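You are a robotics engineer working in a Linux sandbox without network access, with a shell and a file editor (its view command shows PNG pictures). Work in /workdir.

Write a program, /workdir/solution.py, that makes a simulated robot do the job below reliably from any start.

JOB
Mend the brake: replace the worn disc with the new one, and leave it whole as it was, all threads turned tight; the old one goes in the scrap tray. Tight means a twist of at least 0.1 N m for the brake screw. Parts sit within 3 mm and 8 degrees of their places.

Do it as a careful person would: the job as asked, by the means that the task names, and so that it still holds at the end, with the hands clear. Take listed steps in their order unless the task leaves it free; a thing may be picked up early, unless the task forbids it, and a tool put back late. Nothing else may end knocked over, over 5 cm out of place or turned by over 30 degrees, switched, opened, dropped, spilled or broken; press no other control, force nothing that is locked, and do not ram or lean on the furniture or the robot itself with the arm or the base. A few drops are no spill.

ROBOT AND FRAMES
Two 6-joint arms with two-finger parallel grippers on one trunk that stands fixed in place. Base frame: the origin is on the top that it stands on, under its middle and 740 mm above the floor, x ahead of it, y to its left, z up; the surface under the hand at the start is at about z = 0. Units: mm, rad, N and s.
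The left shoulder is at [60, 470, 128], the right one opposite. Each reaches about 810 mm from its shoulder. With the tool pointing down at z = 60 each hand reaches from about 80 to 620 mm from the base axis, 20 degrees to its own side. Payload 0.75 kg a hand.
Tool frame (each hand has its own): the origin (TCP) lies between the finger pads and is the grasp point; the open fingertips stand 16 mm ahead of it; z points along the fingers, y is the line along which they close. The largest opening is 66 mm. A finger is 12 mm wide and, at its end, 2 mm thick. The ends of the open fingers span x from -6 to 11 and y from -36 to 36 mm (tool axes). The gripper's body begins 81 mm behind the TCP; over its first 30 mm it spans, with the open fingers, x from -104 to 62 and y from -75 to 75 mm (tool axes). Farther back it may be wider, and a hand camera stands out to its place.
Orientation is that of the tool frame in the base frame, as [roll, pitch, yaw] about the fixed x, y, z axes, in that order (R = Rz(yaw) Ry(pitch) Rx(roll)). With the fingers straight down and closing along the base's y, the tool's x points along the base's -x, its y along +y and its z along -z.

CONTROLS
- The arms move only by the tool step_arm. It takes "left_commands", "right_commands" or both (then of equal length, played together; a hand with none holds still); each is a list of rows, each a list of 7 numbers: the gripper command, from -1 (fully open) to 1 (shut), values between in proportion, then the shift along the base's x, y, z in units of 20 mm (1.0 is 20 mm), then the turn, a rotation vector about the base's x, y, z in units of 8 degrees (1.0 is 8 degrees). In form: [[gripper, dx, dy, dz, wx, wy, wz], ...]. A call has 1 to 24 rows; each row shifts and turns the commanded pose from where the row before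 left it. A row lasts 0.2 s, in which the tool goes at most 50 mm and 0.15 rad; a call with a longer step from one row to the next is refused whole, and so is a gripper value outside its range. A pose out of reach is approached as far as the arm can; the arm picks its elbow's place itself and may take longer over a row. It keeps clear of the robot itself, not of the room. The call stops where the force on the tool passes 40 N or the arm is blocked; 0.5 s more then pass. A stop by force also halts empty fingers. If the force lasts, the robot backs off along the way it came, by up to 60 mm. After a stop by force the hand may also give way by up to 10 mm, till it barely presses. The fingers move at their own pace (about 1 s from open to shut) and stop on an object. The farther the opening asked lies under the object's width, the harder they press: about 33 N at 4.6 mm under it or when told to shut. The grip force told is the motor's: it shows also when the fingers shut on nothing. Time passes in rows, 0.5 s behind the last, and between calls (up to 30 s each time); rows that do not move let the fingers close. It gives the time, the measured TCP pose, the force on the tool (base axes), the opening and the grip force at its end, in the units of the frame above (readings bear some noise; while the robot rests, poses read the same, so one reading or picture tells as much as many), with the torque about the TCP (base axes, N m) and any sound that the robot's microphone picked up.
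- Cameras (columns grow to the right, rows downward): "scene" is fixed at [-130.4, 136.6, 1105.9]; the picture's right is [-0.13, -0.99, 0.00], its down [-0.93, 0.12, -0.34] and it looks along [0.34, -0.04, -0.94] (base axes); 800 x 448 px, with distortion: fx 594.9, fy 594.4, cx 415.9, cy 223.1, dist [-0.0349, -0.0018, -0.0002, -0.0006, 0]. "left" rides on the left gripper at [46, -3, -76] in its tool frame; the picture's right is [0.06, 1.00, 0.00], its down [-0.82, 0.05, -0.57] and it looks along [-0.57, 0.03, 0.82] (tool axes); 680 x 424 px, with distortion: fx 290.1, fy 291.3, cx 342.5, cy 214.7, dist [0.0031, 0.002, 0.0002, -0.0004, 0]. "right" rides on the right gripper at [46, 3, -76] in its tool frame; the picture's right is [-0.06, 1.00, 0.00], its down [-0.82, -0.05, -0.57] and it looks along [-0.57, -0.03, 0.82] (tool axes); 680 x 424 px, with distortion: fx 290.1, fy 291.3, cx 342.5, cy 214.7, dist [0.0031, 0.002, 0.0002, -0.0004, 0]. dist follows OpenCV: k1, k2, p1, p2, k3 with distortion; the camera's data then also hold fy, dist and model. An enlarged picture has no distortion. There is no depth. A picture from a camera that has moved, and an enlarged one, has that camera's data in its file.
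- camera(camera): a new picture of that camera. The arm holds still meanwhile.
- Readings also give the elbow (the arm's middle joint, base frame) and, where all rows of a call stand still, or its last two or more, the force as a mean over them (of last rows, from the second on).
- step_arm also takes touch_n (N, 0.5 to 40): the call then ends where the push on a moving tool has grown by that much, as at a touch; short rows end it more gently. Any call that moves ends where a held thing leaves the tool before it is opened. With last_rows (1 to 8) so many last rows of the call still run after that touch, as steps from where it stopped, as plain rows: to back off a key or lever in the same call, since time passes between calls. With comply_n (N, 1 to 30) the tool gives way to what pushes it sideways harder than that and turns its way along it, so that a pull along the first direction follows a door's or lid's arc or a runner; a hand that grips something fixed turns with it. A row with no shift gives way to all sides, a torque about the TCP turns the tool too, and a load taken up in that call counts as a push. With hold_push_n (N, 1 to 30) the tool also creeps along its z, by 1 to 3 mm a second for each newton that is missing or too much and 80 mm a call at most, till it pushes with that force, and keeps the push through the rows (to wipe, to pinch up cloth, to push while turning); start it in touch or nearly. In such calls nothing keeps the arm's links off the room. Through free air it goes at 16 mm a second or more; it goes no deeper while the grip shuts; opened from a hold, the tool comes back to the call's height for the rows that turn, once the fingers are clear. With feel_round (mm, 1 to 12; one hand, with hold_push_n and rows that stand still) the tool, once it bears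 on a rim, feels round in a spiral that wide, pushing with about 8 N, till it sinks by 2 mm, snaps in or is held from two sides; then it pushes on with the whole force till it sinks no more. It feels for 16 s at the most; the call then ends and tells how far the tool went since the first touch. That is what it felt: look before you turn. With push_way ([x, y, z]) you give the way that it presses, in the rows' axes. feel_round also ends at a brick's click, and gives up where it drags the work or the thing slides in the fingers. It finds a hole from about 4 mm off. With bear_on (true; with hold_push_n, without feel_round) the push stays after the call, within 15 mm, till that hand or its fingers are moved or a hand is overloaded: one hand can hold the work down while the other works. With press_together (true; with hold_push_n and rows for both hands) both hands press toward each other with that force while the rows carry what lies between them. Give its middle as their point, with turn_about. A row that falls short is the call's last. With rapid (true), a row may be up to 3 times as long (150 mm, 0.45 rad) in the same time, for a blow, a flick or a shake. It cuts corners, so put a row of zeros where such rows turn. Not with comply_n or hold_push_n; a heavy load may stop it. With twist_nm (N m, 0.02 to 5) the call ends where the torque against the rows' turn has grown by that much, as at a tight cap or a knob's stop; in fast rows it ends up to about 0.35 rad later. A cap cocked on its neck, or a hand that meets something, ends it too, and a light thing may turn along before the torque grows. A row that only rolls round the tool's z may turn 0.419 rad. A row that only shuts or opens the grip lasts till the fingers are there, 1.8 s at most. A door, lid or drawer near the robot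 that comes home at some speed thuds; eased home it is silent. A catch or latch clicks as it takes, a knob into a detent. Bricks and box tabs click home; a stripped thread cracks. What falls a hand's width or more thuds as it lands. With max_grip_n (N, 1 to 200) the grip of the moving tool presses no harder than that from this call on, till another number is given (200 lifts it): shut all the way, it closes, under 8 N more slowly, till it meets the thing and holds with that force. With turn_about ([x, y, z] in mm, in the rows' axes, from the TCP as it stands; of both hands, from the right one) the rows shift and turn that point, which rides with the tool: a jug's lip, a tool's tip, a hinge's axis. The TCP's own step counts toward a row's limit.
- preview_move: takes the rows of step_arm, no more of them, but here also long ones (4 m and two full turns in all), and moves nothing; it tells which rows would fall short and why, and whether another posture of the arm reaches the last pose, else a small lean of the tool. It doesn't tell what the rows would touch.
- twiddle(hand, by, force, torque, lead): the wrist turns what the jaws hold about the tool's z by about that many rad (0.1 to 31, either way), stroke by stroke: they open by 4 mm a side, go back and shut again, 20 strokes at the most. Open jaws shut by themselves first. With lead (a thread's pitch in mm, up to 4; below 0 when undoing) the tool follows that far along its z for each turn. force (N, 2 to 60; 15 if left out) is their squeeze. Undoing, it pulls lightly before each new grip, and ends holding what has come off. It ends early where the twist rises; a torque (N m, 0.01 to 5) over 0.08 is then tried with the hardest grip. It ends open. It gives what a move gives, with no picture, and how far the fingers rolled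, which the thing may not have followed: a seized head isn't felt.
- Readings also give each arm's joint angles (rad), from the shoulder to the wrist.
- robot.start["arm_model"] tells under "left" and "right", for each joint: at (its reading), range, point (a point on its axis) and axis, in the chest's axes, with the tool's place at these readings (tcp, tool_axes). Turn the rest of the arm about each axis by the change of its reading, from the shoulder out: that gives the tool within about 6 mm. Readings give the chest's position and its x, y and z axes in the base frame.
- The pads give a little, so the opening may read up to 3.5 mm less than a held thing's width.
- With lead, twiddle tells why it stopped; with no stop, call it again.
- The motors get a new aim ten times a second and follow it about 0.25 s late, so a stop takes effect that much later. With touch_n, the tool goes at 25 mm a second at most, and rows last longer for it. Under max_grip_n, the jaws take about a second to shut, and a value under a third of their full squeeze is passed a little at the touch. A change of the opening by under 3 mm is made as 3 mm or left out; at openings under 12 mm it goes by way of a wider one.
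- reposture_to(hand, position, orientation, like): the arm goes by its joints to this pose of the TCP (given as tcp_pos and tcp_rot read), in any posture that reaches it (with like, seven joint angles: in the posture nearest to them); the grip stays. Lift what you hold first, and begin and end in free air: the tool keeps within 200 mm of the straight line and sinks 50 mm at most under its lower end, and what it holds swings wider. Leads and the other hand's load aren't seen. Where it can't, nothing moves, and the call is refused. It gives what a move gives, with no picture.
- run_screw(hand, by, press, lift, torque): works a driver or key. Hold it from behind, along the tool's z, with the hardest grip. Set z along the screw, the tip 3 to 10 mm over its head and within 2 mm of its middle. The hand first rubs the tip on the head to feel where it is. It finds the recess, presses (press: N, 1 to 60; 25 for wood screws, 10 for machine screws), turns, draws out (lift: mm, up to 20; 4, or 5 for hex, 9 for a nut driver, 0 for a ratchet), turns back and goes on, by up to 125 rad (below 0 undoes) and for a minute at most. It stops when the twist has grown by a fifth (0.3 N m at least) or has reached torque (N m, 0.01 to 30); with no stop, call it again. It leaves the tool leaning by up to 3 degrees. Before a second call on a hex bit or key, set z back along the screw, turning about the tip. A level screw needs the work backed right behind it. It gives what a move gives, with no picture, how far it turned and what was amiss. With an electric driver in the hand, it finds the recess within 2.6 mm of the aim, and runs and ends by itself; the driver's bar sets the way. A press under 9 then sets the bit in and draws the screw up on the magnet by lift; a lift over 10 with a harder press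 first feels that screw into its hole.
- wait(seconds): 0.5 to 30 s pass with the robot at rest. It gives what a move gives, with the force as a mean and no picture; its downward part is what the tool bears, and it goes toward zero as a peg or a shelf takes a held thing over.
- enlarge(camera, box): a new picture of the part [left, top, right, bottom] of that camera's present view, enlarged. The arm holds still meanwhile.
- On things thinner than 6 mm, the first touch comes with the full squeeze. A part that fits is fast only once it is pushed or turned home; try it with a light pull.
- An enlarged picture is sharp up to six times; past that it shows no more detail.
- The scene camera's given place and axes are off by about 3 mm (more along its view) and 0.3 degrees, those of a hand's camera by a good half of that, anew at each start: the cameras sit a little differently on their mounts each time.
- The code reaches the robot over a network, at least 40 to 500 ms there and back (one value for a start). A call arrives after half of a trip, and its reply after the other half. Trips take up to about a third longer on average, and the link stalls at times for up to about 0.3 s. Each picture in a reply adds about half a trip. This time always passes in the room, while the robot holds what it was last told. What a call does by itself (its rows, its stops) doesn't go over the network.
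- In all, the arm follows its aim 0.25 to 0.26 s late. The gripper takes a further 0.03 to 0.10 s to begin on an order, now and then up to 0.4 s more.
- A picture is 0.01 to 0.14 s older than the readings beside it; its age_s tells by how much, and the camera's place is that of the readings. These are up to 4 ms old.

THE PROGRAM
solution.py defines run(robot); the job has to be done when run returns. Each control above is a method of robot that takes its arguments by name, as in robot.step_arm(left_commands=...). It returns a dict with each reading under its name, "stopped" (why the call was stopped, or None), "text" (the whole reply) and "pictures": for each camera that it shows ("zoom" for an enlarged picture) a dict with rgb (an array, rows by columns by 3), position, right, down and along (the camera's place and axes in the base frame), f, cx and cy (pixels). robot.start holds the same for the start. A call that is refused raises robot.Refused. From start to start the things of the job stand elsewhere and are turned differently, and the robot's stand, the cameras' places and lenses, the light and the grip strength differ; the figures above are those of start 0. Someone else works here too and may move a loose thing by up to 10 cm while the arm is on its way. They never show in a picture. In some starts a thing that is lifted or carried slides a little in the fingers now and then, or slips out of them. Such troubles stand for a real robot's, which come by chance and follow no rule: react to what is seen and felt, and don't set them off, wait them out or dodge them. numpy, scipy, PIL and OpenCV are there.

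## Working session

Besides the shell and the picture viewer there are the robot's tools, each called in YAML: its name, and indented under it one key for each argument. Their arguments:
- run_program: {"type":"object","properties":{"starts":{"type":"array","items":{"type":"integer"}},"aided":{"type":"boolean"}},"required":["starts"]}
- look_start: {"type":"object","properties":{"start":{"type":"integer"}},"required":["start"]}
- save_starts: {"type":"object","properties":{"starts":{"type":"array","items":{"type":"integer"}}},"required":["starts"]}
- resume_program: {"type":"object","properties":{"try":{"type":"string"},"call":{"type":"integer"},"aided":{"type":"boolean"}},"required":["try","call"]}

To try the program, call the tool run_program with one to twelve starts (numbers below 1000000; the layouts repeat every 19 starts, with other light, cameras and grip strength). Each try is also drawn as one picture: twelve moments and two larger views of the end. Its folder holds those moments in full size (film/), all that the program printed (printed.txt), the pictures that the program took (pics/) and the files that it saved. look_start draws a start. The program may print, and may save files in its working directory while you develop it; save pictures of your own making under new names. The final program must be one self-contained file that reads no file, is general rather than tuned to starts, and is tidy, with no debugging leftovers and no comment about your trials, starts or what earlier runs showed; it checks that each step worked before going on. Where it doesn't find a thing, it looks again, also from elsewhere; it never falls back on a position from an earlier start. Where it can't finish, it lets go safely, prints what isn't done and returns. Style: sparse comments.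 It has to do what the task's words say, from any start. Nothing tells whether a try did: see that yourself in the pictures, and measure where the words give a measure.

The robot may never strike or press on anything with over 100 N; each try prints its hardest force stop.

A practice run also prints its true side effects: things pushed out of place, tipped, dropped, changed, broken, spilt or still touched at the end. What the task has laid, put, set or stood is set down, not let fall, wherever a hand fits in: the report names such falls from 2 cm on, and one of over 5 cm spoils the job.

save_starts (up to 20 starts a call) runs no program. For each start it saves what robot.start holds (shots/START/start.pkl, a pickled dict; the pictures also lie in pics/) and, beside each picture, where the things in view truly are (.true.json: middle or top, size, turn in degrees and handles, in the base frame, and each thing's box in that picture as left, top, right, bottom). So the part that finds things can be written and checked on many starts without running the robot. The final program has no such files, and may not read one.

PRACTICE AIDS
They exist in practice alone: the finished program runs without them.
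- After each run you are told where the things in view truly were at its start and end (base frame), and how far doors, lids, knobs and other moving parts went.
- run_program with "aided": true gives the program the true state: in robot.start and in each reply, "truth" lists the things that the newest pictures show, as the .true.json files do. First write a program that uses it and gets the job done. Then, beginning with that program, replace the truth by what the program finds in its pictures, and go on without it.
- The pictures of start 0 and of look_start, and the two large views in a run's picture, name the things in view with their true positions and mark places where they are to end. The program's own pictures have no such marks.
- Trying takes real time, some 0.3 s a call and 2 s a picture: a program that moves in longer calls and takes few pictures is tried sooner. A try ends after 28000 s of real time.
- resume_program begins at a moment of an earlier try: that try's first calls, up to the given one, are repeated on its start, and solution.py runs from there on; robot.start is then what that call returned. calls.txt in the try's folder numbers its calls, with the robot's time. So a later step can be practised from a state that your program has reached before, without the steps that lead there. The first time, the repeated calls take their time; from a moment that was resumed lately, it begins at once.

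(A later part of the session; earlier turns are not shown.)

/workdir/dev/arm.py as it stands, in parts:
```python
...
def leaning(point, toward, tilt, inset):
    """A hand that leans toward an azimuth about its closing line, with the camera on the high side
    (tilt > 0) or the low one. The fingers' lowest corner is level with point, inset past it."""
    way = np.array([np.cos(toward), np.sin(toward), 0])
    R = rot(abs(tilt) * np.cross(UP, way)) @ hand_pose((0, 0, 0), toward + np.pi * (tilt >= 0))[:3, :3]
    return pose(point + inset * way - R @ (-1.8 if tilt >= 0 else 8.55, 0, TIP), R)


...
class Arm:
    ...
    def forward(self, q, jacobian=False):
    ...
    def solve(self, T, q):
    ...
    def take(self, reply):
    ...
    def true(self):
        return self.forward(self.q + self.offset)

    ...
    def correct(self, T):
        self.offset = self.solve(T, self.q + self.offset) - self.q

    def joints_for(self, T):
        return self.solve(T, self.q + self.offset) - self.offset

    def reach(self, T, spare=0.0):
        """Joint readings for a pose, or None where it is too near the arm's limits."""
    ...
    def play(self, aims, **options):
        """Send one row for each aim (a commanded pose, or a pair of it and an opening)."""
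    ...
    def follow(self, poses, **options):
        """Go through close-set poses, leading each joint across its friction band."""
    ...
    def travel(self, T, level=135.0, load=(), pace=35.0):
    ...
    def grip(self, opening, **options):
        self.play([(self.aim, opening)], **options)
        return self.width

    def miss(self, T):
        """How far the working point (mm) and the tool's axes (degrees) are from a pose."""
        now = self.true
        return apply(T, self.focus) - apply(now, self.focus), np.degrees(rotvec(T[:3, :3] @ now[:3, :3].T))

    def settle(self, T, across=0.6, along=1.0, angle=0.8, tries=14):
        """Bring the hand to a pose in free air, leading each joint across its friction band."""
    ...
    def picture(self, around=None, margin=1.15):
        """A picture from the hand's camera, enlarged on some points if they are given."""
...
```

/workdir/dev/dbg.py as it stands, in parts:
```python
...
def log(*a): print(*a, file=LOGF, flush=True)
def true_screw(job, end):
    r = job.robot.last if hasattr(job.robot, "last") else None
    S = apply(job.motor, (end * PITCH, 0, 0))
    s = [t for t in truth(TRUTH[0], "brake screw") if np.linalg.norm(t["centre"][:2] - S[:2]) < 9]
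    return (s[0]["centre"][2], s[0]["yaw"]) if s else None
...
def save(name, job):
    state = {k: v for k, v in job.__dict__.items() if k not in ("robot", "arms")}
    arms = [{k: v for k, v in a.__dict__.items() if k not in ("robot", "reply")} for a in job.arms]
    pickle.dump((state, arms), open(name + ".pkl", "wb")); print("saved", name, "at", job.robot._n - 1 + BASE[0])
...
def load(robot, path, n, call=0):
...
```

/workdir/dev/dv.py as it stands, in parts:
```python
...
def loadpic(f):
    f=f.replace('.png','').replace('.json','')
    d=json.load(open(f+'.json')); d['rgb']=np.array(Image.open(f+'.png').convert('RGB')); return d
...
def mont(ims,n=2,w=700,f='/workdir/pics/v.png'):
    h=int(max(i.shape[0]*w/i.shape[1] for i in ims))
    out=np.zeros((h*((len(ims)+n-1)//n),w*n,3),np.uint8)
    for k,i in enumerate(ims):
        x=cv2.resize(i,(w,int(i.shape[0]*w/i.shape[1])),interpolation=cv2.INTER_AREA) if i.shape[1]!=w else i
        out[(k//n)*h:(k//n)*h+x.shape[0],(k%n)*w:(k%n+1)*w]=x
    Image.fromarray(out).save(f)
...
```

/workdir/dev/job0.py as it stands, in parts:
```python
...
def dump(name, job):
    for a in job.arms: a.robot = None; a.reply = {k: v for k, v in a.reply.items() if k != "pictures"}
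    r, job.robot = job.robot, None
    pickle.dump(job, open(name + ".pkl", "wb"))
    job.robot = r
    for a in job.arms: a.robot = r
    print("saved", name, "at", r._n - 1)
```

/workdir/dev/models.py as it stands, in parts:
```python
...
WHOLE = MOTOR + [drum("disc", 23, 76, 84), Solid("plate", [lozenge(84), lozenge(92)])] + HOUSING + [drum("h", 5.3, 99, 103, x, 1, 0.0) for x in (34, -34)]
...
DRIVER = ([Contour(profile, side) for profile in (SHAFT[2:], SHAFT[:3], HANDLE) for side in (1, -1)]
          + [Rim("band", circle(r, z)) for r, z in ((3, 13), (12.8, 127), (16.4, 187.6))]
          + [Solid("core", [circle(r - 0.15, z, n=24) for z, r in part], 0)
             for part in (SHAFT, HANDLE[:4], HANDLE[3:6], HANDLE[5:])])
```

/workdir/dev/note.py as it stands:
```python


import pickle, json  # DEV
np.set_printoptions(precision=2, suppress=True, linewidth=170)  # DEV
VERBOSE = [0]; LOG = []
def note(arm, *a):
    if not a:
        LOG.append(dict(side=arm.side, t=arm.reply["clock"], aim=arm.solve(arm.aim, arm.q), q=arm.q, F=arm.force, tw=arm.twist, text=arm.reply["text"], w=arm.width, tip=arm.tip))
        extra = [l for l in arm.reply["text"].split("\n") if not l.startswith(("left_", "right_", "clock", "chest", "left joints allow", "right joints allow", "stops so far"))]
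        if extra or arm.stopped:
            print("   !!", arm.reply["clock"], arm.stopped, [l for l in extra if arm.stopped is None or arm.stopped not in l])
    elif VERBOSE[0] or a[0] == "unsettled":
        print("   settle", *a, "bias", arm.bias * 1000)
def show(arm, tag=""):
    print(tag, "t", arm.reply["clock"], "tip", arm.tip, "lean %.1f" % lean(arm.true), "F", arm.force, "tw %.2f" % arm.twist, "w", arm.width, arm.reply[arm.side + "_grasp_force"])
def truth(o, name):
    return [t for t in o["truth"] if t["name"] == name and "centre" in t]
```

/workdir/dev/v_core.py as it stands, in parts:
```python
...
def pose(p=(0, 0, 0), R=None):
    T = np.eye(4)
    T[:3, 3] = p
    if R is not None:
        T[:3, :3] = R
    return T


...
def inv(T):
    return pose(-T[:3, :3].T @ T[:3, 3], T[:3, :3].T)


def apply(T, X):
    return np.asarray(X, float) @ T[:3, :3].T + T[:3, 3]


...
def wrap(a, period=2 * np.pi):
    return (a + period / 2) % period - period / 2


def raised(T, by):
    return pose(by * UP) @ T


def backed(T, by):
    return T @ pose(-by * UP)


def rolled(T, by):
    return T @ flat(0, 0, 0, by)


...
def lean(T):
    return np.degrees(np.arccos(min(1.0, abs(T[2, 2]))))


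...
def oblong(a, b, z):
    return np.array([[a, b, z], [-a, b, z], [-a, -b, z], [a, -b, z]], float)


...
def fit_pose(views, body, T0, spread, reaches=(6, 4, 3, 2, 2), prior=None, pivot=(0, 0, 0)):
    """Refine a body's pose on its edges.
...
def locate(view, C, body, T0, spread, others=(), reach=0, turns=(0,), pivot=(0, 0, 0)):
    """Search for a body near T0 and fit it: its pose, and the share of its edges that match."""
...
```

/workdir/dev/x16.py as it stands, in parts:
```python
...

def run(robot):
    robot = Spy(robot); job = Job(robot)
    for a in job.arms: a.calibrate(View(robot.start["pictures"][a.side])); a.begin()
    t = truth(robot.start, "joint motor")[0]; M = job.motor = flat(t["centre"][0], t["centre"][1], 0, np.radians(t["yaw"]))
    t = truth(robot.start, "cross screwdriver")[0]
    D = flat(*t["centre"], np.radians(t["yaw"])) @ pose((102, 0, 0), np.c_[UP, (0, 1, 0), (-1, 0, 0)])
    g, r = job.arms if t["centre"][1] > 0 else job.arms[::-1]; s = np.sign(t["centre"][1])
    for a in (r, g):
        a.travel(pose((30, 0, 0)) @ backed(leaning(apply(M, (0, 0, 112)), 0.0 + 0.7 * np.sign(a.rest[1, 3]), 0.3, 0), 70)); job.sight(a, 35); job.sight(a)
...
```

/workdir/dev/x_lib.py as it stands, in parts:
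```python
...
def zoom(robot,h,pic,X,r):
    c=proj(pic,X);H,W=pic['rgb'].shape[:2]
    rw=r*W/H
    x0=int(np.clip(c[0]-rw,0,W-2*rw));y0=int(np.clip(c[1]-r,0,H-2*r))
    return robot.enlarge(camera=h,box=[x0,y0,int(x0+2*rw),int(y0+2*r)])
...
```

```bash
cd /workdir; cut -c1-130 runs/038_start9/log.txt; echo; tail -9 runs/038_start18/log.txt | cut -c1-130; ls runs/038_start9/pics | grep png | tail -12 | tr '\n' ' '; python - <<'EOF'
import glob,sys
sys.path.insert(0,'dev')
from dv import *
fs=sorted(glob.glob('runs/038_start9/pics/*.png'))
mont([loadpic(fs[k])['rgb'] for k in (-10,-8,-6,-5,-4,-1)],3,480)
EOF
```

```text
sight 0.69 [-8.06  9.17  9.58] [ 0.63  1.71 -7.16]
sight 0.62 [-0.35  0.21  0.07] [-0.05 -0.16  0.03]
sight 0.87 [-4.01 -6.9   0.92] [-1.89 -0.32 -0.12]
sight 0.86 [-0.1   0.14 -0.03] [ 0.04  0.06 -0.04]
driver 0.87 tool [-119.2     3.16   90.06   30.64    3.11   83.14] w 65.9 34.5
driver 0.89 tool [-115.86   -0.21   36.26   34.1     0.61   32.83] w 42.0 37.6
driver 0.89 tool [-118.73   -0.41    5.5    31.26    0.54    7.58] w 25.8 53.0
True
driver 0.86 tool [-118.48   -0.48    5.48   31.51    0.58    7.16] w 25.8 63.2
[ 1.05  0.03  1.67  0.5   0.81 -2.46] [ 0.92 -0.19  1.66  0.49  1.08 -2.45]
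driver 0.74 tool [ -4.54  -7.01 261.68  -5.15  -6.44 111.68] w 51.9 72.7
driver 0.69 tool [  1.02   0.01 222.08   0.82  -0.93  72.09] w 51.9 80.1
driver 0.61 tool [ -2.26  -0.07 175.79  -0.86  -0.66  25.79] w 51.9 90.5
driver 0.58 tool [ -0.81   0.74 152.71  -0.19   0.23   2.71] w 51.9 98.8
driver 0.60 tool [ -0.79   0.8  152.73  -0.28   0.25   2.73] w 51.9 98.8
driver 0.74 tool [ -0.92   0.51 153.26  -0.57   0.55   3.26] w 27.9 101.6
driver 0.79 tool [ -0.95   0.77 153.4   -0.9    0.39   3.4 ] w 27.9 101.6
driver 0.81 tool [ -0.86   0.8  153.45  -0.95   0.4    3.45] w 27.9 101.6

[ 1.09  0.03  1.64  0.45  0.79 -2.29] [ 0.96 -0.19  1.63  0.45  1.06 -2.29]
driver 0.66 tool [ -2.98  -6.27 269.07  -2.43  -5.98 119.07] w 52.1 61.0
driver 0.56 tool [  1.61   3.75 227.42   1.46   3.49  77.42] w 52.1 67.2
driver 0.59 tool [ -0.29   2.87 177.     0.6   -0.78  27.04] w 52.1 75.1
driver 0.56 tool [  3.25  -1.5  151.19   0.27  -0.63   1.22] w 52.1 80.2
driver 0.55 tool [ -0.21   0.91 152.11   0.19   0.11   2.11] w 52.1 83.1
driver 0.65 tool [ -3.42  -0.31 155.26  -3.16  -0.48   5.26] w 24.8 85.1
driver 0.57 tool [ -2.7    1.09 153.05  -1.56  -1.71   3.08] w 24.8 85.1
driver 0.68 tool [ -2.46   2.75 153.44  -2.18  -1.2    3.5 ] w 24.8 85.1
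042_left.png 047_left.png 052_right.png 062_right.png 074_right.png 085_right.png 086_right.png 087_scene.png 088_left.png 090_right.png 094_right.png 098_right.png 
```

View /workdir/pics/v.png

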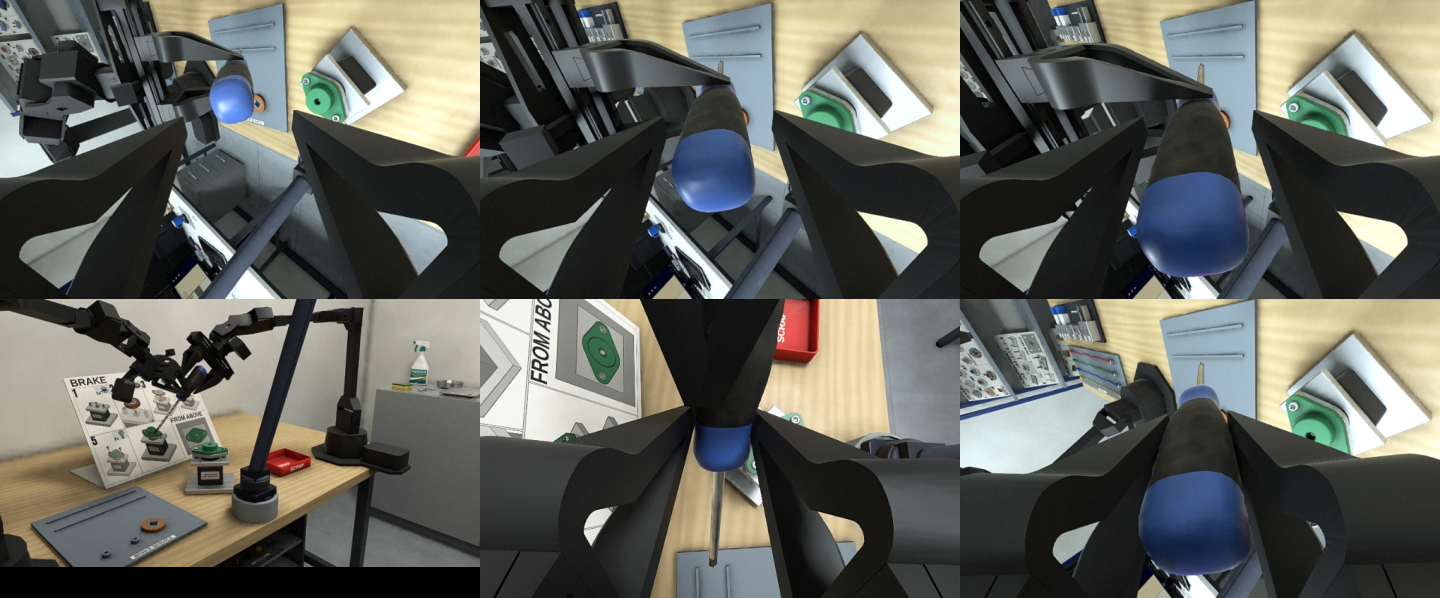

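```bash
cd /workdir/dev; python - <<'EOF'
s=open('x16.py').read()
open('x16a.py','w').write(s[:s.index("def run(")])
EOF
cat > x17.py <<'EOF'

def screw_pose(arm, M, end, G, spare=0.02):
    tip = apply(M, (34 * end, 0, 103))
    for t in np.radians(np.arange(0, 25, 0.5)):
        for ph in np.radians(np.arange(0, 360, 10)):
            R = leaning(np.zeros(3), ph, t, 0)[:3, :3]
            T = pose(tip - R @ G[:3, 3], R)
            q = arm.reach(backed(T, 10), spare); q = arm.reach(backed(rolled(T, 1), 10), spare) if q is None else q
            if q is not None:
                q = arm.joints_for(T) if 0 else arm.solve(T, q + arm.offset)
                return rolled(T, -arm.spin * wrap(q[5] - arm.offset[5]))

def both(job, arm, end, reach):
    M, G = job.motor, job.G
    wide = arm.picture(); v = arm.picture(np.vstack([apply(M, oblong(55, 45, 76)), apply(arm.true @ G, [(0, 0, 30)])]), 1.1)
    G2, s2, c = fit_pose([(wide, arm.mount, []), (v, arm.mount, [])], DRIVER, G, (2, 2, 1, 2, 2, .01), (10, 8, 6, 4, 3, 2, 2), pivot=(0, 0, 150))
    T, s = locate(v, arm.eye, WHOLE, M, (8, 8, 8, 3, 3, 3), [(arm.true @ G2, DRIVER)], reach, np.radians([-4, 0, 4]), (0, 0, 90))
    arm.focus = G2[:3, 3]; new = M @ inv(T) @ arm.true; job.G = G2
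    log("both %.2f %.2f" % (s, s2), "tip", G2[:3, 3], "hand", *arm.miss(new))
    if s > 0.5: arm.correct(new)
    log("   tip at", apply(inv(M), apply(arm.true, arm.focus)) - (34 * end, 0, 0), "lean %.1f" % lean(arm.true), true_screw(job, end), arm.reply["clock"], "w", arm.width)

def run(robot):
    n = START
    job = load(robot, "038_start%d/taken" % n, n, CALL); robot = job.robot; a = job.arms[1]; M = job.motor
    for end in (1, -1):
        T = screw_pose(a, M, end, job.G); a.focus = job.G[:3, 3]
        log("pose lean", lean(T), a.reach(T), a.travel(raised(T, 25), 125, [job.G[None, :3, 3]]))
        both(job, a, end, 25)
        for up in (12, 6):
            T = pose(apply(M, (34 * end, 0, 103 + up)) - T[:3, :3] @ job.G[:3, 3], T[:3, :3])
            a.settle(T, 0.6, 1.0, 1.5); both(job, a, end, 6)
        if end == 1: save("near", job)
        r = robot.run_screw(hand=a.side, by=-12, press=10, lift=4); a.take(r); a.aim = a.read
        log([l for l in r["text"].split("\n") if not l.startswith(("left_", "right_", "clock", "chest"))])
        both(job, a, end, 6)
        a.play([raised(a.aim, 10), raised(a.aim, 25)])
EOF
cd ..; cat > mk.sh <<'EOF'
#!/bin/sh
# usage: mk.sh "prelude" files...
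pre="$1"; shift
cd /workdir/dev; (cat v_core.py arm.py note.py models.py dbg.py; echo "$pre"; cat "$@") > ../solution.py; cd /tmp; python -c "import sys; sys.path.insert(0,'/workdir'); sys.dont_write_bytecode=True; import solution"
EOF
chmod +x mk.sh; ./mk.sh "START, CALL = 9, 82" x16a.py x17.py
```

```text
(no output)
```

resume_program:
  try: "038_start9"
  call: 82
  aided: true

```text
start 9: the program ran to its end; ended at 194 s after 43 calls; force stops 0; side effects: br driver is still touched; picture: runs/039_start9/film.png
truly, at the start (base frame, mm): joint motor middle [171.0, -14.0, 52.0], turned -129.0 degrees; new disc middle [82.0, 196.0, 13.0], turned 149.0 degrees; pressure plate middle [171.0, -14.0, 88.0], turned -129.0 degrees; green magnet housing middle [171.0, -14.0, 102.0], turned -129.0 degrees; brake screw middle [192.0, 13.0, 96.0], turned -129.0 degrees; brake screw middle [149.0, -40.0, 96.0], turned -129.0 degrees; worn disc middle [171.0, -14.0, 80.0], turned -129.0 degrees; scrap tray top [132.0, -247.0, 4.0], turned -94.0 degrees; brake leaflet middle [446.0, -2.0, 133.0], turned -82.0 degrees; scrap tray middle [132.0, -247.0, 15.0], turned -94.0 degrees; cross screwdriver middle [224.0, 246.0, 24.0], turned -85.0 degrees; repair board middle [145.0, 239.0, 9.0], turned -85.0 degrees
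truly, at the end (base frame, mm): joint motor middle [171.0, -14.0, 52.0], turned -129.0 degrees; new disc middle [82.0, 196.0, 13.0], turned 149.0 degrees; pressure plate middle [171.0, -14.0, 88.0], turned -129.0 degrees; green magnet housing middle [171.0, -14.0, 102.0], turned -129.0 degrees; brake screw middle [192.0, 13.0, 96.0], turned -129.0 degrees; brake screw middle [149.0, -40.0, 96.0], turned -129.0 degrees; worn disc middle [171.0, -14.0, 80.0], turned -129.0 degrees; scrap tray top [132.0, -247.0, 4.0], turned -94.0 degrees; cross screwdriver middle [209.0, 22.0, 190.0], turned -71.0 degrees; brake leaflet middle [446.0, -2.0, 133.0], turned -82.0 degrees; repair board middle [145.0, 239.0, 9.0], turned -85.0 degrees; scrap tray middle [132.0, -247.0, 15.0], turned -94.0 degrees
saved near at 104
   !! 193.6 None ['right hand out of reach, approached as far as the arm can: row 1 (row 1: the arm is stretched; short by 8.0 mm and 0.0 rad)']
```

```bash
cd /workdir; cut -c1-400 runs/039_start9/log.txt; python - <<'EOF'
import glob,sys
sys.path.insert(0,'dev')
from dv import *
fs=sorted(glob.glob('runs/039_start9/pics/*.png')); print(len(fs))
mont([loadpic(fs[k])['rgb'] for k in (-12,-11,-10,-9,-3,-1)],3,480)
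EOF
```

```text
pose lean 3.500000000000259 [1.3  0.29 1.11 0.04 1.77 0.  ] True
both 0.80 0.63 tip [ -0.18   1.42 153.77] hand [-5.99 -0.92 -0.72] [-0.    2.49  0.97]
   tip at [  5.44  -4.7  126.08] lean 5.9 (96.0, -129.0) 120.7 w 27.9
both 0.90 0.59 tip [ -0.62   1.51 153.82] hand [ 1.25 -0.52 -0.75] [0.37 0.43 0.01]
   tip at [ -0.97   1.02 114.48] lean 5.2 (96.0, -129.0) 127.3 w 27.9
both 0.84 0.50 tip [ -0.32   0.42 153.98] hand [-0.39 -0.16  0.67] [ 0.1  -0.08  0.06]
   tip at [  0.29   0.58 109.15] lean 3.8 (96.0, -129.0) 134.8 w 27.9
['turned: 0.0', 'stopped: the arm has no room here']
both 0.85 0.47 tip [  8.24   1.81 153.97] hand [ 0.17  0.07 -0.59] [-0.04  0.12 -0.04]
   tip at [ -8.39  -2.57 104.61] lean 3.6 (96.0, -129.0) 157.2 w 27.9
pose lean 2.499999999999953 [ 1.3   0.49  0.78 -0.05  1.86  0.  ] True
both 0.88 0.54 tip [  6.77   2.26 153.87] hand [ 0.38 -0.25 -1.35] [ 0.79 -0.48 -0.12]
   tip at [ 13.93   2.46 132.82] lean 4.4 (96.0, -129.0) 162.1 w 27.9
both 0.89 0.59 tip [  8.31   2.11 153.93] hand [-1.49 -1.24 -1.81] [-0.04  0.21 -0.09]
   tip at [  2.9    0.43 112.8 ] lean 2.6 (96.0, -129.0) 164.9 w 27.9
both 0.83 0.56 tip [  9.54   2.1  153.93] hand [0.48 0.5  0.7 ] [-0.49  0.29  0.07]
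   tip at [  0.07   0.31 108.89] lean 2.6 (96.0, -129.0) 168.7 w 27.9
['turned: 0.0', 'stopped: the arm has no room here']
both 0.86 0.35 tip [  9.75   1.61 153.3 ] hand [-1.49 -0.31 -0.37] [ 0.2  -0.03 -0.23]
   tip at [-17.8    9.83  93.97] lean 4.3 (96.0, -129.0) 191.7 w 27.7
17
```

View /workdir/pics/v.png

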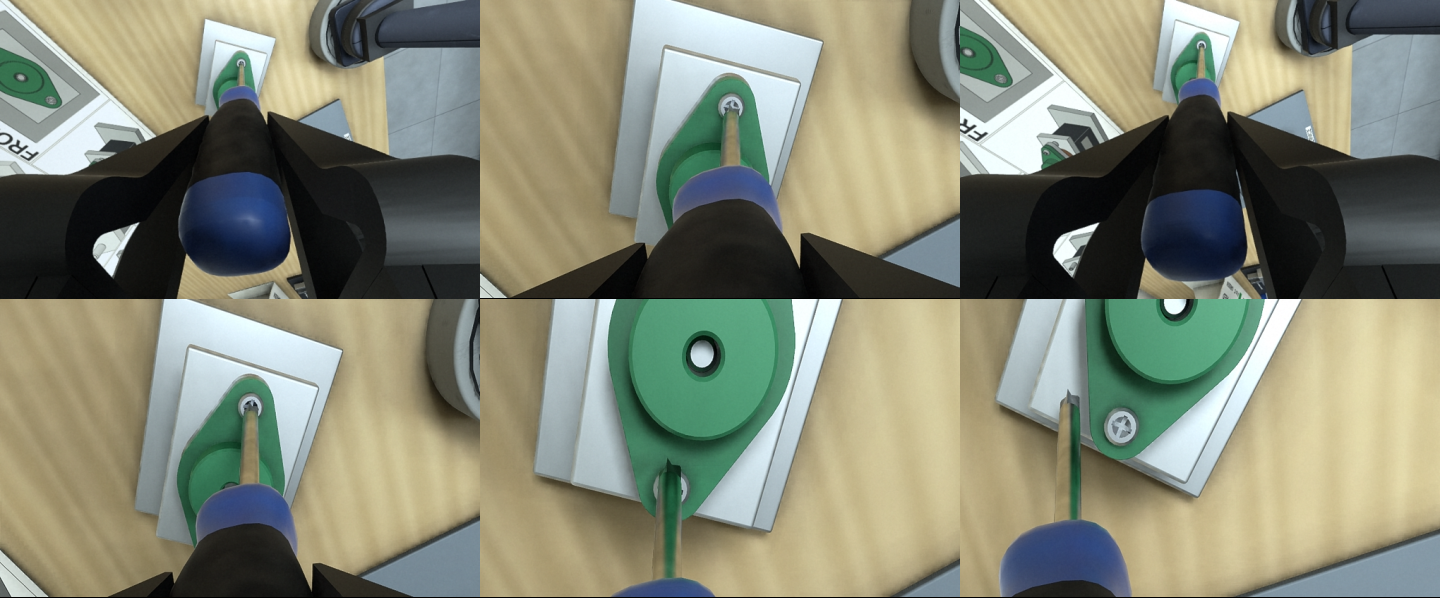

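```bash
cd /workdir/dev; python - <<'EOF'
s=open('x17.py').read()
open('x17a.py','w').write(s[:s.index("def run(")])
EOF
cat > x18.py <<'EOF'

def rolls(a, N, to, step=0.41):
    """pure rolls of aim N until joint 6 is at to"""
    by = a.spin * (to - a.solve(N, a.q)[5])
    return [rolled(N, r) for r in np.linspace(0, by, int(abs(by) / step) + 2)[1:]]

def run(robot):
    n = START
    job = load(robot, PATH, n, CALL); robot = job.robot; a = job.arms[1]; M = job.motor; end = END
    def at(z):
        R = a.true[:3, :3]; return pose(apply(M, (34 * end, 0, z)) - R @ job.G[:3, 3], R)
    def rep(tag):
        log(tag, "tip", apply(inv(M), apply(a.true, a.focus)) - (34 * end, 0, 0), "F", a.force, "tw %.2f" % a.twist, "q6 %.2f" % a.q[5], a.stopped, a.reply["clock"])
    if FIRST:
        T = screw_pose(a, M, end, job.G, 0.04); a.focus = job.G[:3, 3]
        log("pose lean", lean(T), a.reach(T), a.travel(raised(T, 25), 125, [job.G[None, :3, 3]]))
        both(job, a, end, 25); a.settle(at(112), 0.6, 1.0, 1.5)
    for k, way in enumerate((1, -1, -1, -1, 1, 1, 1)):
        a.play(rolls(a, a.neutral, -way * a.spin * 2.95)); both(job, a, end, 6)
        a.settle(at(106), 0.6, 1.0, 2.5); both(job, a, end, 0)
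        a.settle(at(106), 0.6, 1.0, 2.5)
        a.follow([at(z) for z in (104, 102, 100, 98, 96)]); rep("down")
        P = rolls(a, a.aim, way * a.spin * 2.95, 0.41 if way < 0 else 0.25)
        a.play(P + P[-1:], **(dict(twist_nm=0.12) if way > 0 else {})); rep("rolled %d" % way)
        both(job, a, end, 0)
        a.follow([at(z) for z in (102, 105, 108, 110)]); rep("up")
EOF
cd ..; ./mk.sh "START, CALL, PATH, END, FIRST = 9, 104, '039_start9/near', 1, 1" x16a.py x17a.py x18.py
```

```text
(no output)
```

resume_program:
  try: "039_start9"
  call: 104
  aided: true

```text
start 9: the program crashed; ended at 169 s after 36 calls; force stops 0; side effects: br driver is still touched; picture: runs/040_start9/film.png
truly, at the start (base frame, mm): joint motor middle [171.0, -14.0, 52.0], turned -129.0 degrees; new disc middle [82.0, 196.0, 13.0], turned 149.0 degrees; pressure plate middle [171.0, -14.0, 88.0], turned -129.0 degrees; green magnet housing middle [171.0, -14.0, 102.0], turned -129.0 degrees; brake screw middle [192.0, 13.0, 96.0], turned -129.0 degrees; brake screw middle [149.0, -40.0, 96.0], turned -129.0 degrees; worn disc middle [171.0, -14.0, 80.0], turned -129.0 degrees; scrap tray top [132.0, -247.0, 4.0], turned -94.0 degrees; brake leaflet middle [446.0, -2.0, 133.0], turned -82.0 degrees; scrap tray middle [132.0, -247.0, 15.0], turned -94.0 degrees; cross screwdriver middle [224.0, 246.0, 24.0], turned -85.0 degrees; repair board middle [145.0, 239.0, 9.0], turned -85.0 degrees
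truly, at the end (base frame, mm): joint motor middle [171.0, -14.0, 52.0], turned -129.0 degrees; new disc middle [82.0, 196.0, 13.0], turned 149.0 degrees; pressure plate middle [171.0, -14.0, 88.0], turned -129.0 degrees; green magnet housing middle [171.0, -14.0, 102.0], turned -129.0 degrees; brake screw middle [192.0, 13.0, 96.0], turned -129.0 degrees; brake screw middle [149.0, -40.0, 96.0], turned -144.0 degrees; worn disc middle [171.0, -14.0, 80.0], turned -129.0 degrees; scrap tray top [132.0, -247.0, 4.0], turned -94.0 degrees; cross screwdriver middle [156.0, -42.0, 213.0], turned 139.0 degrees; scrap tray middle [132.0, -247.0, 15.0], turned -94.0 degrees; brake leaflet middle [446.0, -2.0, 133.0], turned -82.0 degrees; repair board middle [145.0, 239.0, 9.0], turned -85.0 degrees
   !! 166.2 stopped in row 3 (right hand): the torque grew by the amount asked; the commanded pose is now the measured one []
Traceback (most recent call last):
  File "solution.py", line 836, in run
    a.play(rolls(a, a.neutral, -way * a.spin * 2.95)); both(job, a, end, 6)
    ~~~~~~^^^^^^^^^^^^^^^^^^^^^^^^^^^^^^^^^^^^^^^^^^^
  File "solution.py", line 535, in play
    self.take(self.robot.step_arm(**{self.side + "_commands": rows}, **options))
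              ~~~~~~~~~~~~~~~~~~~^^^^^^^^^^^^^^^^^^^^^^^^^^^^^^^^^^^^^^^^^^^^^^
  File "solution.py", line 743, in g
    o = f(*a, **kw)
Refused: row 1 steps farther than a row can; nothing moved
```

```bash
cd /workdir; cut -c1-200 runs/040_start9/log.txt; python - <<'EOF'
import glob,sys
sys.path.insert(0,'dev')
from dv import *
fs=sorted(glob.glob('runs/040_start9/pics/*zoom.png')); print(len(fs))
mont([loadpic(fs[k])['rgb'] for k in (-3,-2,-1)],3,480)
EOF
```

```text
pose lean 7.000000000000076 [1.28 0.29 1.11 0.05 1.77 0.  ] True
both 0.91 0.57 tip [ -0.56   1.51 153.75] hand [ 0.5  -0.04 -0.82] [-0.14  0.14 -0.08]
   tip at [  1.22  -1.43 126.11] lean 7.0 (96.0, -129.0) 137.8 w 27.9
both 0.87 0.81 tip [ -0.17   0.89 154.07] hand [ 0.32  0.84 -1.22] [ 0.84 -0.45  0.45]
   tip at [ -0.68   1.88 110.51] lean 6.6 (96.0, -129.0) 150.6 w 27.9
both 0.87 0.72 tip [  0.76   0.63 154.54] hand [0.14 0.02 0.03] [-0.05 -0.03 -0.46]
   tip at [ -0.72  -0.39 104.57] lean 6.9 (96.0, -129.0) 157.2 w 27.9
down tip [ -4.07   0.24 104.13] F [ 1.9  3.9 10.2] tw 0.05 q6 -2.95 None 164.5
rolled 1 tip [ -3.25   1.64 103.01] F [-1.1 -4.4 -5.1] tw 0.08 q6 -2.37 stopped in row 3 (right hand): the torque grew by the amount asked; the commanded pose is now the measured one 166.2
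both 0.82 0.54 tip [  0.89   1.12 155.17] hand [ 0.3   0.04 -0.41] [-0.29 -0.29  0.1 ]
   tip at [ -3.34   2.28 101.92] lean 6.6 (96.0, -144.0) 166.2 w 27.9
up tip [ -3.03   0.94 112.18] F [-0.4 -2.1 -4.1] tw -0.04 q6 -2.36 None 168.7
5
```

View /workdir/pics/v.png

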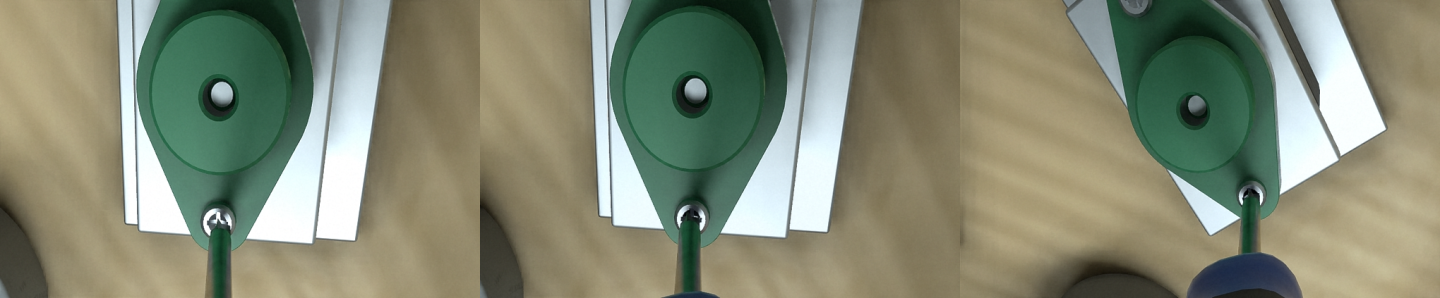

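```bash
cd /workdir/dev; python - <<'EOF'
s=open('note.py').read()
s=s.replace('F=arm.force, tw=arm.twist,','F=arm.force, M=np.array(arm.reply[arm.side+"_torque"]), J=arm.forward(arm.q, True)[1], tw=arm.twist,')
open('note.py','w').write(s)
s=open('x18.py').read()
s=s.replace("np.linspace(0, by, int(abs(by) / step) + 2)[1:]]","np.linspace(0, by, int(abs(by) / step) + 2)]")
s=s.replace("(104, 102, 100, 98, 96)","(104, 102, 100, 98)").replace("twist_nm=0.12","twist_nm=0.16")
s+="    pickle.dump(LOG, open('LOG.pkl', 'wb'))\n"
open('x18.py','w').write(s)
EOF
cd ..; ./mk.sh "START, CALL, PATH, END, FIRST = 9, 104, '039_start9/near', 1, 1" x16a.py x17a.py x18.py
```

```text
(no output)
```

resume_program:
  try: "039_start9"
  call: 104
  aided: true

```text
start 9: the program ran to its end; ended at 282 s after 120 calls; force stops 0; side effects: br driver is still touched; picture: runs/041_start9/film.png
truly, at the start (base frame, mm): joint motor middle [171.0, -14.0, 52.0], turned -129.0 degrees; new disc middle [82.0, 196.0, 13.0], turned 149.0 degrees; pressure plate middle [171.0, -14.0, 88.0], turned -129.0 degrees; green magnet housing middle [171.0, -14.0, 102.0], turned -129.0 degrees; brake screw middle [192.0, 13.0, 96.0], turned -129.0 degrees; brake screw middle [149.0, -40.0, 96.0], turned -129.0 degrees; worn disc middle [171.0, -14.0, 80.0], turned -129.0 degrees; scrap tray top [132.0, -247.0, 4.0], turned -94.0 degrees; brake leaflet middle [446.0, -2.0, 133.0], turned -82.0 degrees; scrap tray middle [132.0, -247.0, 15.0], turned -94.0 degrees; cross screwdriver middle [224.0, 246.0, 24.0], turned -85.0 degrees; repair board middle [145.0, 239.0, 9.0], turned -85.0 degrees
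truly, at the end (base frame, mm): joint motor middle [171.0, -14.0, 52.0], turned -129.0 degrees; new disc middle [82.0, 196.0, 13.0], turned 149.0 degrees; pressure plate middle [171.0, -14.0, 88.0], turned -129.0 degrees; green magnet housing middle [171.0, -14.0, 102.0], turned -129.0 degrees; brake screw middle [192.0, 13.0, 96.0], turned -129.0 degrees; brake screw middle [149.0, -40.0, 96.0], turned -87.0 degrees; worn disc middle [171.0, -14.0, 80.0], turned -129.0 degrees; scrap tray top [132.0, -247.0, 4.0], turned -94.0 degrees; cross screwdriver middle [155.0, -54.0, 207.0], turned 142.0 degrees; scrap tray middle [132.0, -247.0, 15.0], turned -94.0 degrees; brake leaflet middle [446.0, -2.0, 133.0], turned -82.0 degrees; repair board middle [145.0, 239.0, 9.0], turned -85.0 degrees
   settle unsettled [ 0.1   0.21 -0.54] [ 0.33  0.16 -0.11] bias [  0.94 -18.6   -4.93   2.75  -3.99   1.3 ]
```

```bash
cd /workdir; grep -v "^both" runs/041_start9/log.txt | cut -c1-130; grep "^both" runs/041_start9/log.txt | cut -c1-42 | paste - - - ;  ./mk.sh "START, CALL, PATH, END, FIRST = 18, 70, '038_start18/taken', -1, 1" x16a.py x17a.py x18.py
```

```text
pose lean 7.000000000000076 [1.28 0.29 1.11 0.05 1.77 0.  ] True
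   tip at [  1.42  -1.37 126.79] lean 7.0 (96.0, -129.0) 137.8 w 27.9
   tip at [  0.55   2.05 110.35] lean 6.7 (96.0, -129.0) 154.7 w 27.9
   tip at [  0.28   0.17 106.67] lean 6.9 (96.0, -129.0) 162.1 w 27.9
down tip [ -4.72  -1.04 106.06] F [ 1.8  5.2 10.9] tw 0.04 q6 -2.94 None 164.6
rolled 1 tip [ -5.06   1.15 103.33] F [1.2 0.3 0.5] tw -0.01 q6 2.94 None 171.6
   tip at [ -5.09   2.58 102.95] lean 6.9 (96.0, -133.0) 171.6 w 27.9
up tip [ -2.21   2.9  107.73] F [-0.7 -4.8 -5.3] tw 0.03 q6 2.95 None 174.2
   tip at [ -6.6    0.71 108.41] lean 7.0 (96.0, -133.0) 175.3 w 27.9
   tip at [  0.32  -0.47 106.23] lean 7.4 (96.0, -133.0) 178.1 w 27.9
down tip [ -3.32  -1.05 104.37] F [1.6 6.3 7.9] tw 0.09 q6 2.95 None 180.6
rolled -1 tip [ -3.42   2.36 103.54] F [1.  4.2 5.1] tw 0.04 q6 -2.95 None 184.8
   tip at [ -3.44   1.41 103.55] lean 7.3 (97.0, 153.0) 184.8 w 27.9
up tip [ -0.91   1.87 107.69] F [-0.4 -3.6 -3.9] tw -0.04 q6 -2.95 None 187.3
   tip at [ -3.4   -1.09 107.78] lean 7.5 (97.0, 154.0) 191.3 w 27.9
   tip at [  0.15   0.65 106.89] lean 7.4 (97.0, 154.0) 194.1 w 27.9
down tip [ -3.26  -1.11 104.96] F [1.9 5.5 8.8] tw 0.03 q6 2.93 None 197.5
rolled -1 tip [ -0.88   0.63 104.49] F [ 0.9 -0.7  5.2] tw 0.04 q6 -2.94 None 201.6
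   tip at [ -1.01  -0.04 104.31] lean 7.6 (97.0, 63.0) 201.6 w 27.9
up tip [  1.91   1.37 109.87] F [-1.5 -6.1 -5.7] tw -0.09 q6 -2.95 None 204.2
   tip at [  3.67   1.37 110.11] lean 7.6 (97.0, 64.0) 208.1 w 27.9
   tip at [ -1.11  -0.39 105.44] lean 7.5 (97.0, 64.0) 210.9 w 27.9
down tip [ -3.08  -1.41 105.37] F [1.4 5.1 9.7] tw 0.04 q6 2.93 None 215.4
rolled -1 tip [ -1.55   0.27 104.92] F [ 0.2 -1.7  4.8] tw 0.11 q6 -2.94 None 219.6
   tip at [ -0.98  -0.05 105.02] lean 7.8 (98.0, -27.0) 219.6 w 27.9
up tip [  2.    -0.38 109.66] F [-1.8 -7.  -4.8] tw -0.03 q6 -2.95 None 222.1
   tip at [  3.57  -0.61 110.55] lean 8.1 (98.0, -27.0) 223.2 w 27.9
   tip at [  0.38   0.35 105.16] lean 7.7 (98.0, -26.0) 226.1 w 27.9
down tip [ -2.18  -0.31 105.61] F [1.6 1.2 7.4] tw 0.07 q6 -2.96 None 228.6
rolled 1 tip [ -1.96  -1.54 104.44] F [2.5 3.4 8.4] tw -0.10 q6 2.94 None 236.6
   tip at [ -2.51  -1.37 104.39] lean 8.4 (97.0, 2.0) 236.6 w 27.9
up tip [  1.18  -1.19 107.86] F [-1.5 -2.8 -3. ] tw -0.03 q6 2.94 None 239.1
   tip at [  3.52  -2.07 108.17] lean 8.7 (97.0, 2.0) 243.1 w 27.9
   tip at [ -0.9   -0.01 104.94] lean 8.2 (97.0, 2.0) 245.9 w 27.9
down tip [ -2.76  -0.14 104.74] F [2.7 4.8 7.9] tw -0.02 q6 -2.94 None 249.4
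rolled 1 tip [ -0.44   0.22 102.85] F [ 0.5 -3.1 -1.1] tw -0.07 q6 2.95 None 256.0
   tip at [ -0.82  -0.48 103.45] lean 8.5 (97.0, 91.0) 256.0 w 27.7
up tip [  1.1   -1.17 110.16] F [-1.4 -5.1 -4.5] tw -0.01 q6 2.95 None 258.4
   tip at [  1.52  -1.6  111.22] lean 8.8 (97.0, 90.0) 262.5 w 27.7
   tip at [ -0.49  -0.47 104.33] lean 8.5 (97.0, 90.0) 264.4 w 27.7
down tip [ -1.52   0.3  104.03] F [2.2 5.9 7.2] tw -0.01 q6 -2.94 None 272.6
rolled 1 tip [ -1.69  -0.28 103.1 ] F [ 0.1 -1.4  0.4] tw -0.06 q6 2.94 None 279.7
   tip at [ -0.98  -0.4  103.58] lean 8.7 (96.0, -87.0) 279.7 w 27.7
up tip [  1.93   0.65 107.54] F [-1.6 -3.1 -3.9] tw -0.01 q6 2.95 None 282.2
both 0.93 0.59 tip [ -0.52   1.51 153.75] 	both 0.87 0.80 tip [ -0.31   0.82 154.21] 	both 0.87 0.75 tip [ -0.44   0.85 154.4 ] 
both 0.85 0.64 tip [ -1.06   2.   154.43] 	both 0.83 0.59 tip [  1.83   2.24 154.31] 	both 0.83 0.73 tip [  1.54   2.34 154.43] 
both 0.83 0.51 tip [  1.17   1.32 154.45] 	both 0.86 0.75 tip [  1.74   0.02 154.67] 	both 0.83 0.64 tip [  1.18   0.11 154.32] 
both 0.85 0.77 tip [  1.19  -0.49 154.47] 	both 0.88 0.71 tip [  0.39  -0.28 154.27] 	both 0.85 0.75 tip [  1.19  -0.27 154.39] 
both 0.86 0.74 tip [  0.96  -0.68 154.42] 	both 0.81 0.67 tip [  0.99  -0.36 154.18] 	both 0.85 0.72 tip [  1.04  -0.29 154.12] 
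both 0.83 0.67 tip [  0.45   0.01 154.48] 	both 0.81 0.67 tip [  0.19   0.45 154.34] 	both 0.86 0.79 tip [  1.46   0.78 154.53] 
both 0.84 0.69 tip [  1.85   0.41 154.6 ] 	both 0.76 0.73 tip [  2.     0.72 154.4 ] 	both 0.83 0.75 tip [  2.11   0.63 154.52] 
both 0.79 0.73 tip [  1.45   0.3  154.42] 		
```

```bash
cd /workdir
python - <<'EOF'
import pickle,numpy as np
np.set_printoptions(precision=3,suppress=True,linewidth=170)
L=pickle.load(open('runs/041_start9/LOG.pkl','rb'))
E=np.array([l['aim']-l['q'] for l in L]); E[:,5]=(E[:,5]+np.pi)%(2*np.pi)-np.pi
Tq=np.array([-l['J'].T@np.r_[l['F']/1000,l['M']] for l in L])
for j in range(6):
    k=np.abs(E[:,j])<0.08
    p=np.polyfit(E[k,j],Tq[k,j],1); print(j,'k',p[0].round(1),'zero at mrad',(-p[1]/p[0]*1000).round(1),'res',np.std(Tq[k,j]-np.polyval(p,E[k,j])).round(3),'range',Tq[k,j].min().round(2),Tq[k,j].max().round(2))
for l,e,t in list(zip(L,E,Tq))[20:40]: print(l['t'],(e*1000).round(),t.round(2),l['F'])
EOF
```

```text
0 k 89.2 zero at mrad 1.0 res 0.212 range -0.47 0.61
1 k 68.4 zero at mrad -16.5 res 1.196 range -1.67 3.89
2 k 200.1 zero at mrad -4.9 res 1.024 range -2.5 3.74
3 k 20.3 zero at mrad 0.4 res 0.134 range -0.26 0.45
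4 k 12.2 zero at mrad -3.4 res 0.887 range -1.57 2.0
5 k 7.0 zero at mrad 1.7 res 0.043 range -0.11 0.15
159.3 [  1. -16.  -9.   2.  -3.   5.] [-0.24 -0.2   0.46 -0.12  0.5   0.1 ] [0.4 2.7 0.4]
160.2 [  1. -18.  -6.   4.  -3.   0.] [-0.14 -0.6  -0.7  -0.08 -0.21  0.01] [-0.7 -1.4 -2. ]
161.2 [  1. -18.  -6.   2. -10.   0.] [ 0.26 -0.9  -1.58  0.22 -0.86 -0.04] [-0.7 -4.5 -3.4]
162.1 [  2. -18.  -7.   1. -11.   1.] [-0.17 -1.   -1.65  0.04 -0.92  0.  ] [-1.5 -4.1 -3.4]
164.6 [  2. -14.  13.   3. -12.  -6.] [ 0.19  3.89  3.74 -0.07  0.86 -0.04] [ 1.8  5.2 10.9]
170.5 [ 4. -9. -3.  7.  0. 12.] [ 0.61 -0.18 -1.    0.4  -0.6   0.15] [ 0.5 -4.6 -2.2]
171.6 [ 5. -8. -4.  5. -0.  8.] [0.46 0.2  0.29 0.45 0.18 0.01] [1.2 0.3 0.5]
174.2 [  8. -17. -13.   4.  -2.   5.] [ 0.29 -1.63 -2.15  0.23 -0.88 -0.03] [-0.7 -4.8 -5.3]
175.3 [  1. -17.  -6.   1.  -4.   1.] [ 0.1  -0.35  0.22  0.08  0.35 -0.08] [0.6 2.  0. ]
177.2 [  1. -33.   2.   4.  -5.   2.] [ 0.03 -0.06  2.05 -0.03  1.75 -0.09] [2.3 9.  2.8]
178.1 [  1. -19.  -6.   2.  -2.   8.] [ 0.37 -0.65 -0.17  0.17  0.29  0.06] [ 1.2  0.7 -1.4]
180.6 [  2. -13.   7.   1.  -7.  -3.] [ 0.04  2.43  3.09 -0.21  1.11 -0.09] [1.6 6.3 7.9]
184.8 [  5. -10.  -0.   5.  -2.  -2.] [-0.03  1.73  2.2  -0.06  0.92 -0.04] [1.  4.2 5.1]
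187.3 [  6. -15. -18.   1.   3.   9.] [ 0.2  -1.18 -1.62  0.2  -0.67  0.04] [-0.4 -3.6 -3.9]
191.3 [  1. -20.  -4.   1.  -1.  18.] [-0.14  0.08  1.34 -0.04  1.02  0.04] [1.3 5.5 2.1]
193.1 [  1. -28.  -4.   2.  -2.  -0.] [-0.29 -0.15  2.25 -0.19  2.   -0.1 ] [ 1.8 10.   2.7]
194.1 [  1. -18.  -0.   2.  -5.   9.] [ 0.02 -0.2   0.22 -0.02  0.35  0.08] [ 0.6  1.3 -0.2]
195.8 [ 1. -6. -5.  6. -4.  2.] [-0.34  0.05 -1.12 -0.05 -0.91  0.05] [-2.  -4.7 -1.6]
197.5 [ 2. -6. -1.  1.  1.  0.] [ 0.18  2.97  3.43 -0.11  1.1  -0.03] [1.9 5.5 8.8]
201.6 [ 3. -7. -0.  0. -7. -5.] [ 0.49  2.21  1.42  0.07 -0.14 -0.04] [ 0.9 -0.7  5.2]
```

resume_program:
  try: "038_start18"
  call: 70
  aided: true

```text
start 18: the program ran to its end; ended at 301 s after 193 calls; force stops 0; side effects: br driver is still touched; picture: runs/042_start18/film.png
truly, at the start (base frame, mm): joint motor middle [112.0, 29.0, 52.0], turned -92.0 degrees; new disc middle [265.0, 15.0, 4.0], turned -145.0 degrees; pressure plate middle [112.0, 29.0, 88.0], turned -92.0 degrees; green magnet housing middle [112.0, 29.0, 102.0], turned -92.0 degrees; brake screw middle [113.0, 63.0, 96.0], turned -92.0 degrees; brake screw middle [111.0, -5.0, 96.0], turned -92.0 degrees; worn disc middle [112.0, 29.0, 80.0], turned -92.0 degrees; scrap tray top [120.0, -241.0, 4.0], turned -92.0 degrees; brake leaflet middle [450.0, -12.0, 133.0], turned -101.0 degrees; cross screwdriver middle [213.0, 262.0, 24.0], turned -81.0 degrees; scrap tray middle [120.0, -241.0, 15.0], turned -92.0 degrees; repair board middle [134.0, 250.0, 9.0], turned -81.0 degrees
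truly, at the end (base frame, mm): joint motor middle [112.0, 29.0, 52.0], turned -92.0 degrees; new disc middle [265.0, 15.0, 4.0], turned -145.0 degrees; pressure plate middle [112.0, 29.0, 88.0], turned -92.0 degrees; green magnet housing middle [112.0, 29.0, 102.0], turned -92.0 degrees; brake screw middle [113.0, 63.0, 96.0], turned -92.0 degrees; brake screw middle [111.0, -5.0, 96.0], turned -92.0 degrees; worn disc middle [112.0, 29.0, 80.0], turned -92.0 degrees; scrap tray top [120.0, -241.0, 4.0], turned -92.0 degrees; cross screwdriver middle [140.0, 38.0, 227.0], turned 143.0 degrees; repair board middle [134.0, 250.0, 9.0], turned -81.0 degrees; brake leaflet middle [450.0, -12.0, 133.0], turned -101.0 degrees; scrap tray middle [120.0, -241.0, 15.0], turned -92.0 degrees
   settle unsettled [ 1.84 -1.03  0.66] [-0.7   0.26 -0.12] bias [  3.6  -21.4  -16.68   4.28   4.47   2.59]
   settle unsettled [-1.1  -3.09 -0.81] [-0.37  0.27  0.11] bias [  2.43 -17.89 -20.3    5.16   4.99  -1.22]
```

```bash
cd /workdir; grep -v "^both" runs/042_start18/log.txt | cut -c1-100 | head -21; grep "^both" runs/042_start18/log.txt | cut -c1-42 | paste - - - | head -5; python - <<'EOF'
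import glob,sys
sys.path.insert(0,'dev')
from dv import *
fs=sorted(glob.glob('runs/042_start18/pics/*zoom.png')); print(len(fs))
mont([loadpic(fs[k])['rgb'] for k in (1,2,3,5,6,9)],3,440)
EOF
```

```text
pose lean 20.500000000000007 [1.28 0.45 0.91 0.28 1.63 0.  ] True
   tip at [ -3.78   0.28 126.09] lean 20.2 (96.0, -92.0) 103.8 w 24.8
   tip at [ 11.67  -4.09 107.96] lean 20.7 (96.0, -92.0) 119.3 w 24.8
   tip at [ -1.11   0.68 105.67] lean 21.0 (96.0, -92.0) 123.6 w 24.8
down tip [-0.65 -0.78 93.07] F [ 3.6 12.2  3.4] tw 0.08 q6 -2.94 None 130.2
rolled 1 tip [-1.08  1.86 94.17] F [2.1 6.7 1.1] tw -0.06 q6 2.94 None 136.8
   tip at [-1.18  1.3  94.9 ] lean 20.9 (96.0, -92.0) 136.8 w 24.8
up tip [  1.64   0.46 109.31] F [-2.2 -9.1 -5.8] tw -0.06 q6 2.95 None 139.1
   tip at [  1.23   0.02 108.43] lean 20.9 (96.0, -92.0) 140.2 w 24.8
   tip at [ -0.73   0.53 105.17] lean 21.1 (96.0, -92.0) 151.2 w 24.8
down tip [-1.7   0.42 98.95] F [1.5 7.  3.3] tw 0.09 q6 2.94 None 162.6
rolled -1 tip [ 0.44 -3.48 96.46] F [0.9 4.9 0.1] tw 0.10 q6 -2.95 None 166.7
   tip at [-0.37 -3.81 96.38] lean 21.1 (96.0, -92.0) 166.7 w 24.8
up tip [  0.74  -3.56 111.13] F [-1.3 -6.  -2.6] tw -0.07 q6 -2.94 None 168.9
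   tip at [ -0.63   0.14 111.61] lean 21.1 (96.0, -92.0) 172.8 w 24.8
   tip at [  1.58  -0.83 106.  ] lean 20.6 (96.0, -92.0) 179.8 w 24.8
down tip [-1.76  0.32 99.03] F [2.2 9.6 4. ] tw 0.04 q6 2.91 None 188.2
rolled -1 tip [ 0.82 -3.85 97.94] F [-1.3 -3.  -4.2] tw 0.06 q6 -2.94 None 192.2
   tip at [ 0.41 -3.63 97.62] lean 20.5 (96.0, -92.0) 192.2 w 24.8
up tip [  2.13  -2.52 112.99] F [ -3.3 -11.7  -6.2] tw -0.06 q6 -2.93 None 194.5
   tip at [  2.1   -0.09 109.88] lean 20.6 (96.0, -92.0) 198.4 w 24.8
both 0.88 0.59 tip [ -4.48   1.55 152.87] 	both 0.89 0.67 tip [ -7.04   2.26 152.7 ] 	both 0.89 0.58 tip [ -6.73   2.56 152.61] 
both 0.84 0.59 tip [ -6.81   2.36 152.53] 	both 0.85 0.67 tip [ -7.04   1.68 152.4 ] 	both 0.84 0.62 tip [ -7.33   2.25 152.27] 
both 0.89 0.55 tip [ -7.32   1.66 152.26] 	both 0.85 0.63 tip [ -7.13   1.63 152.23] 	both 0.81 0.64 tip [ -7.22   1.25 152.08] 
both 0.90 0.62 tip [ -7.3    1.4  151.98] 	both 0.83 0.56 tip [ -5.67   1.81 152.02] 	both 0.85 0.56 tip [ -5.6    1.64 151.94] 
both 0.63 0.56 tip [ -4.53   1.12 151.77] 	both 0.86 0.53 tip [ -4.73   0.4  151.82] 	both 0.86 0.53 tip [ -5.38  -0.58 151.59] 
22
```

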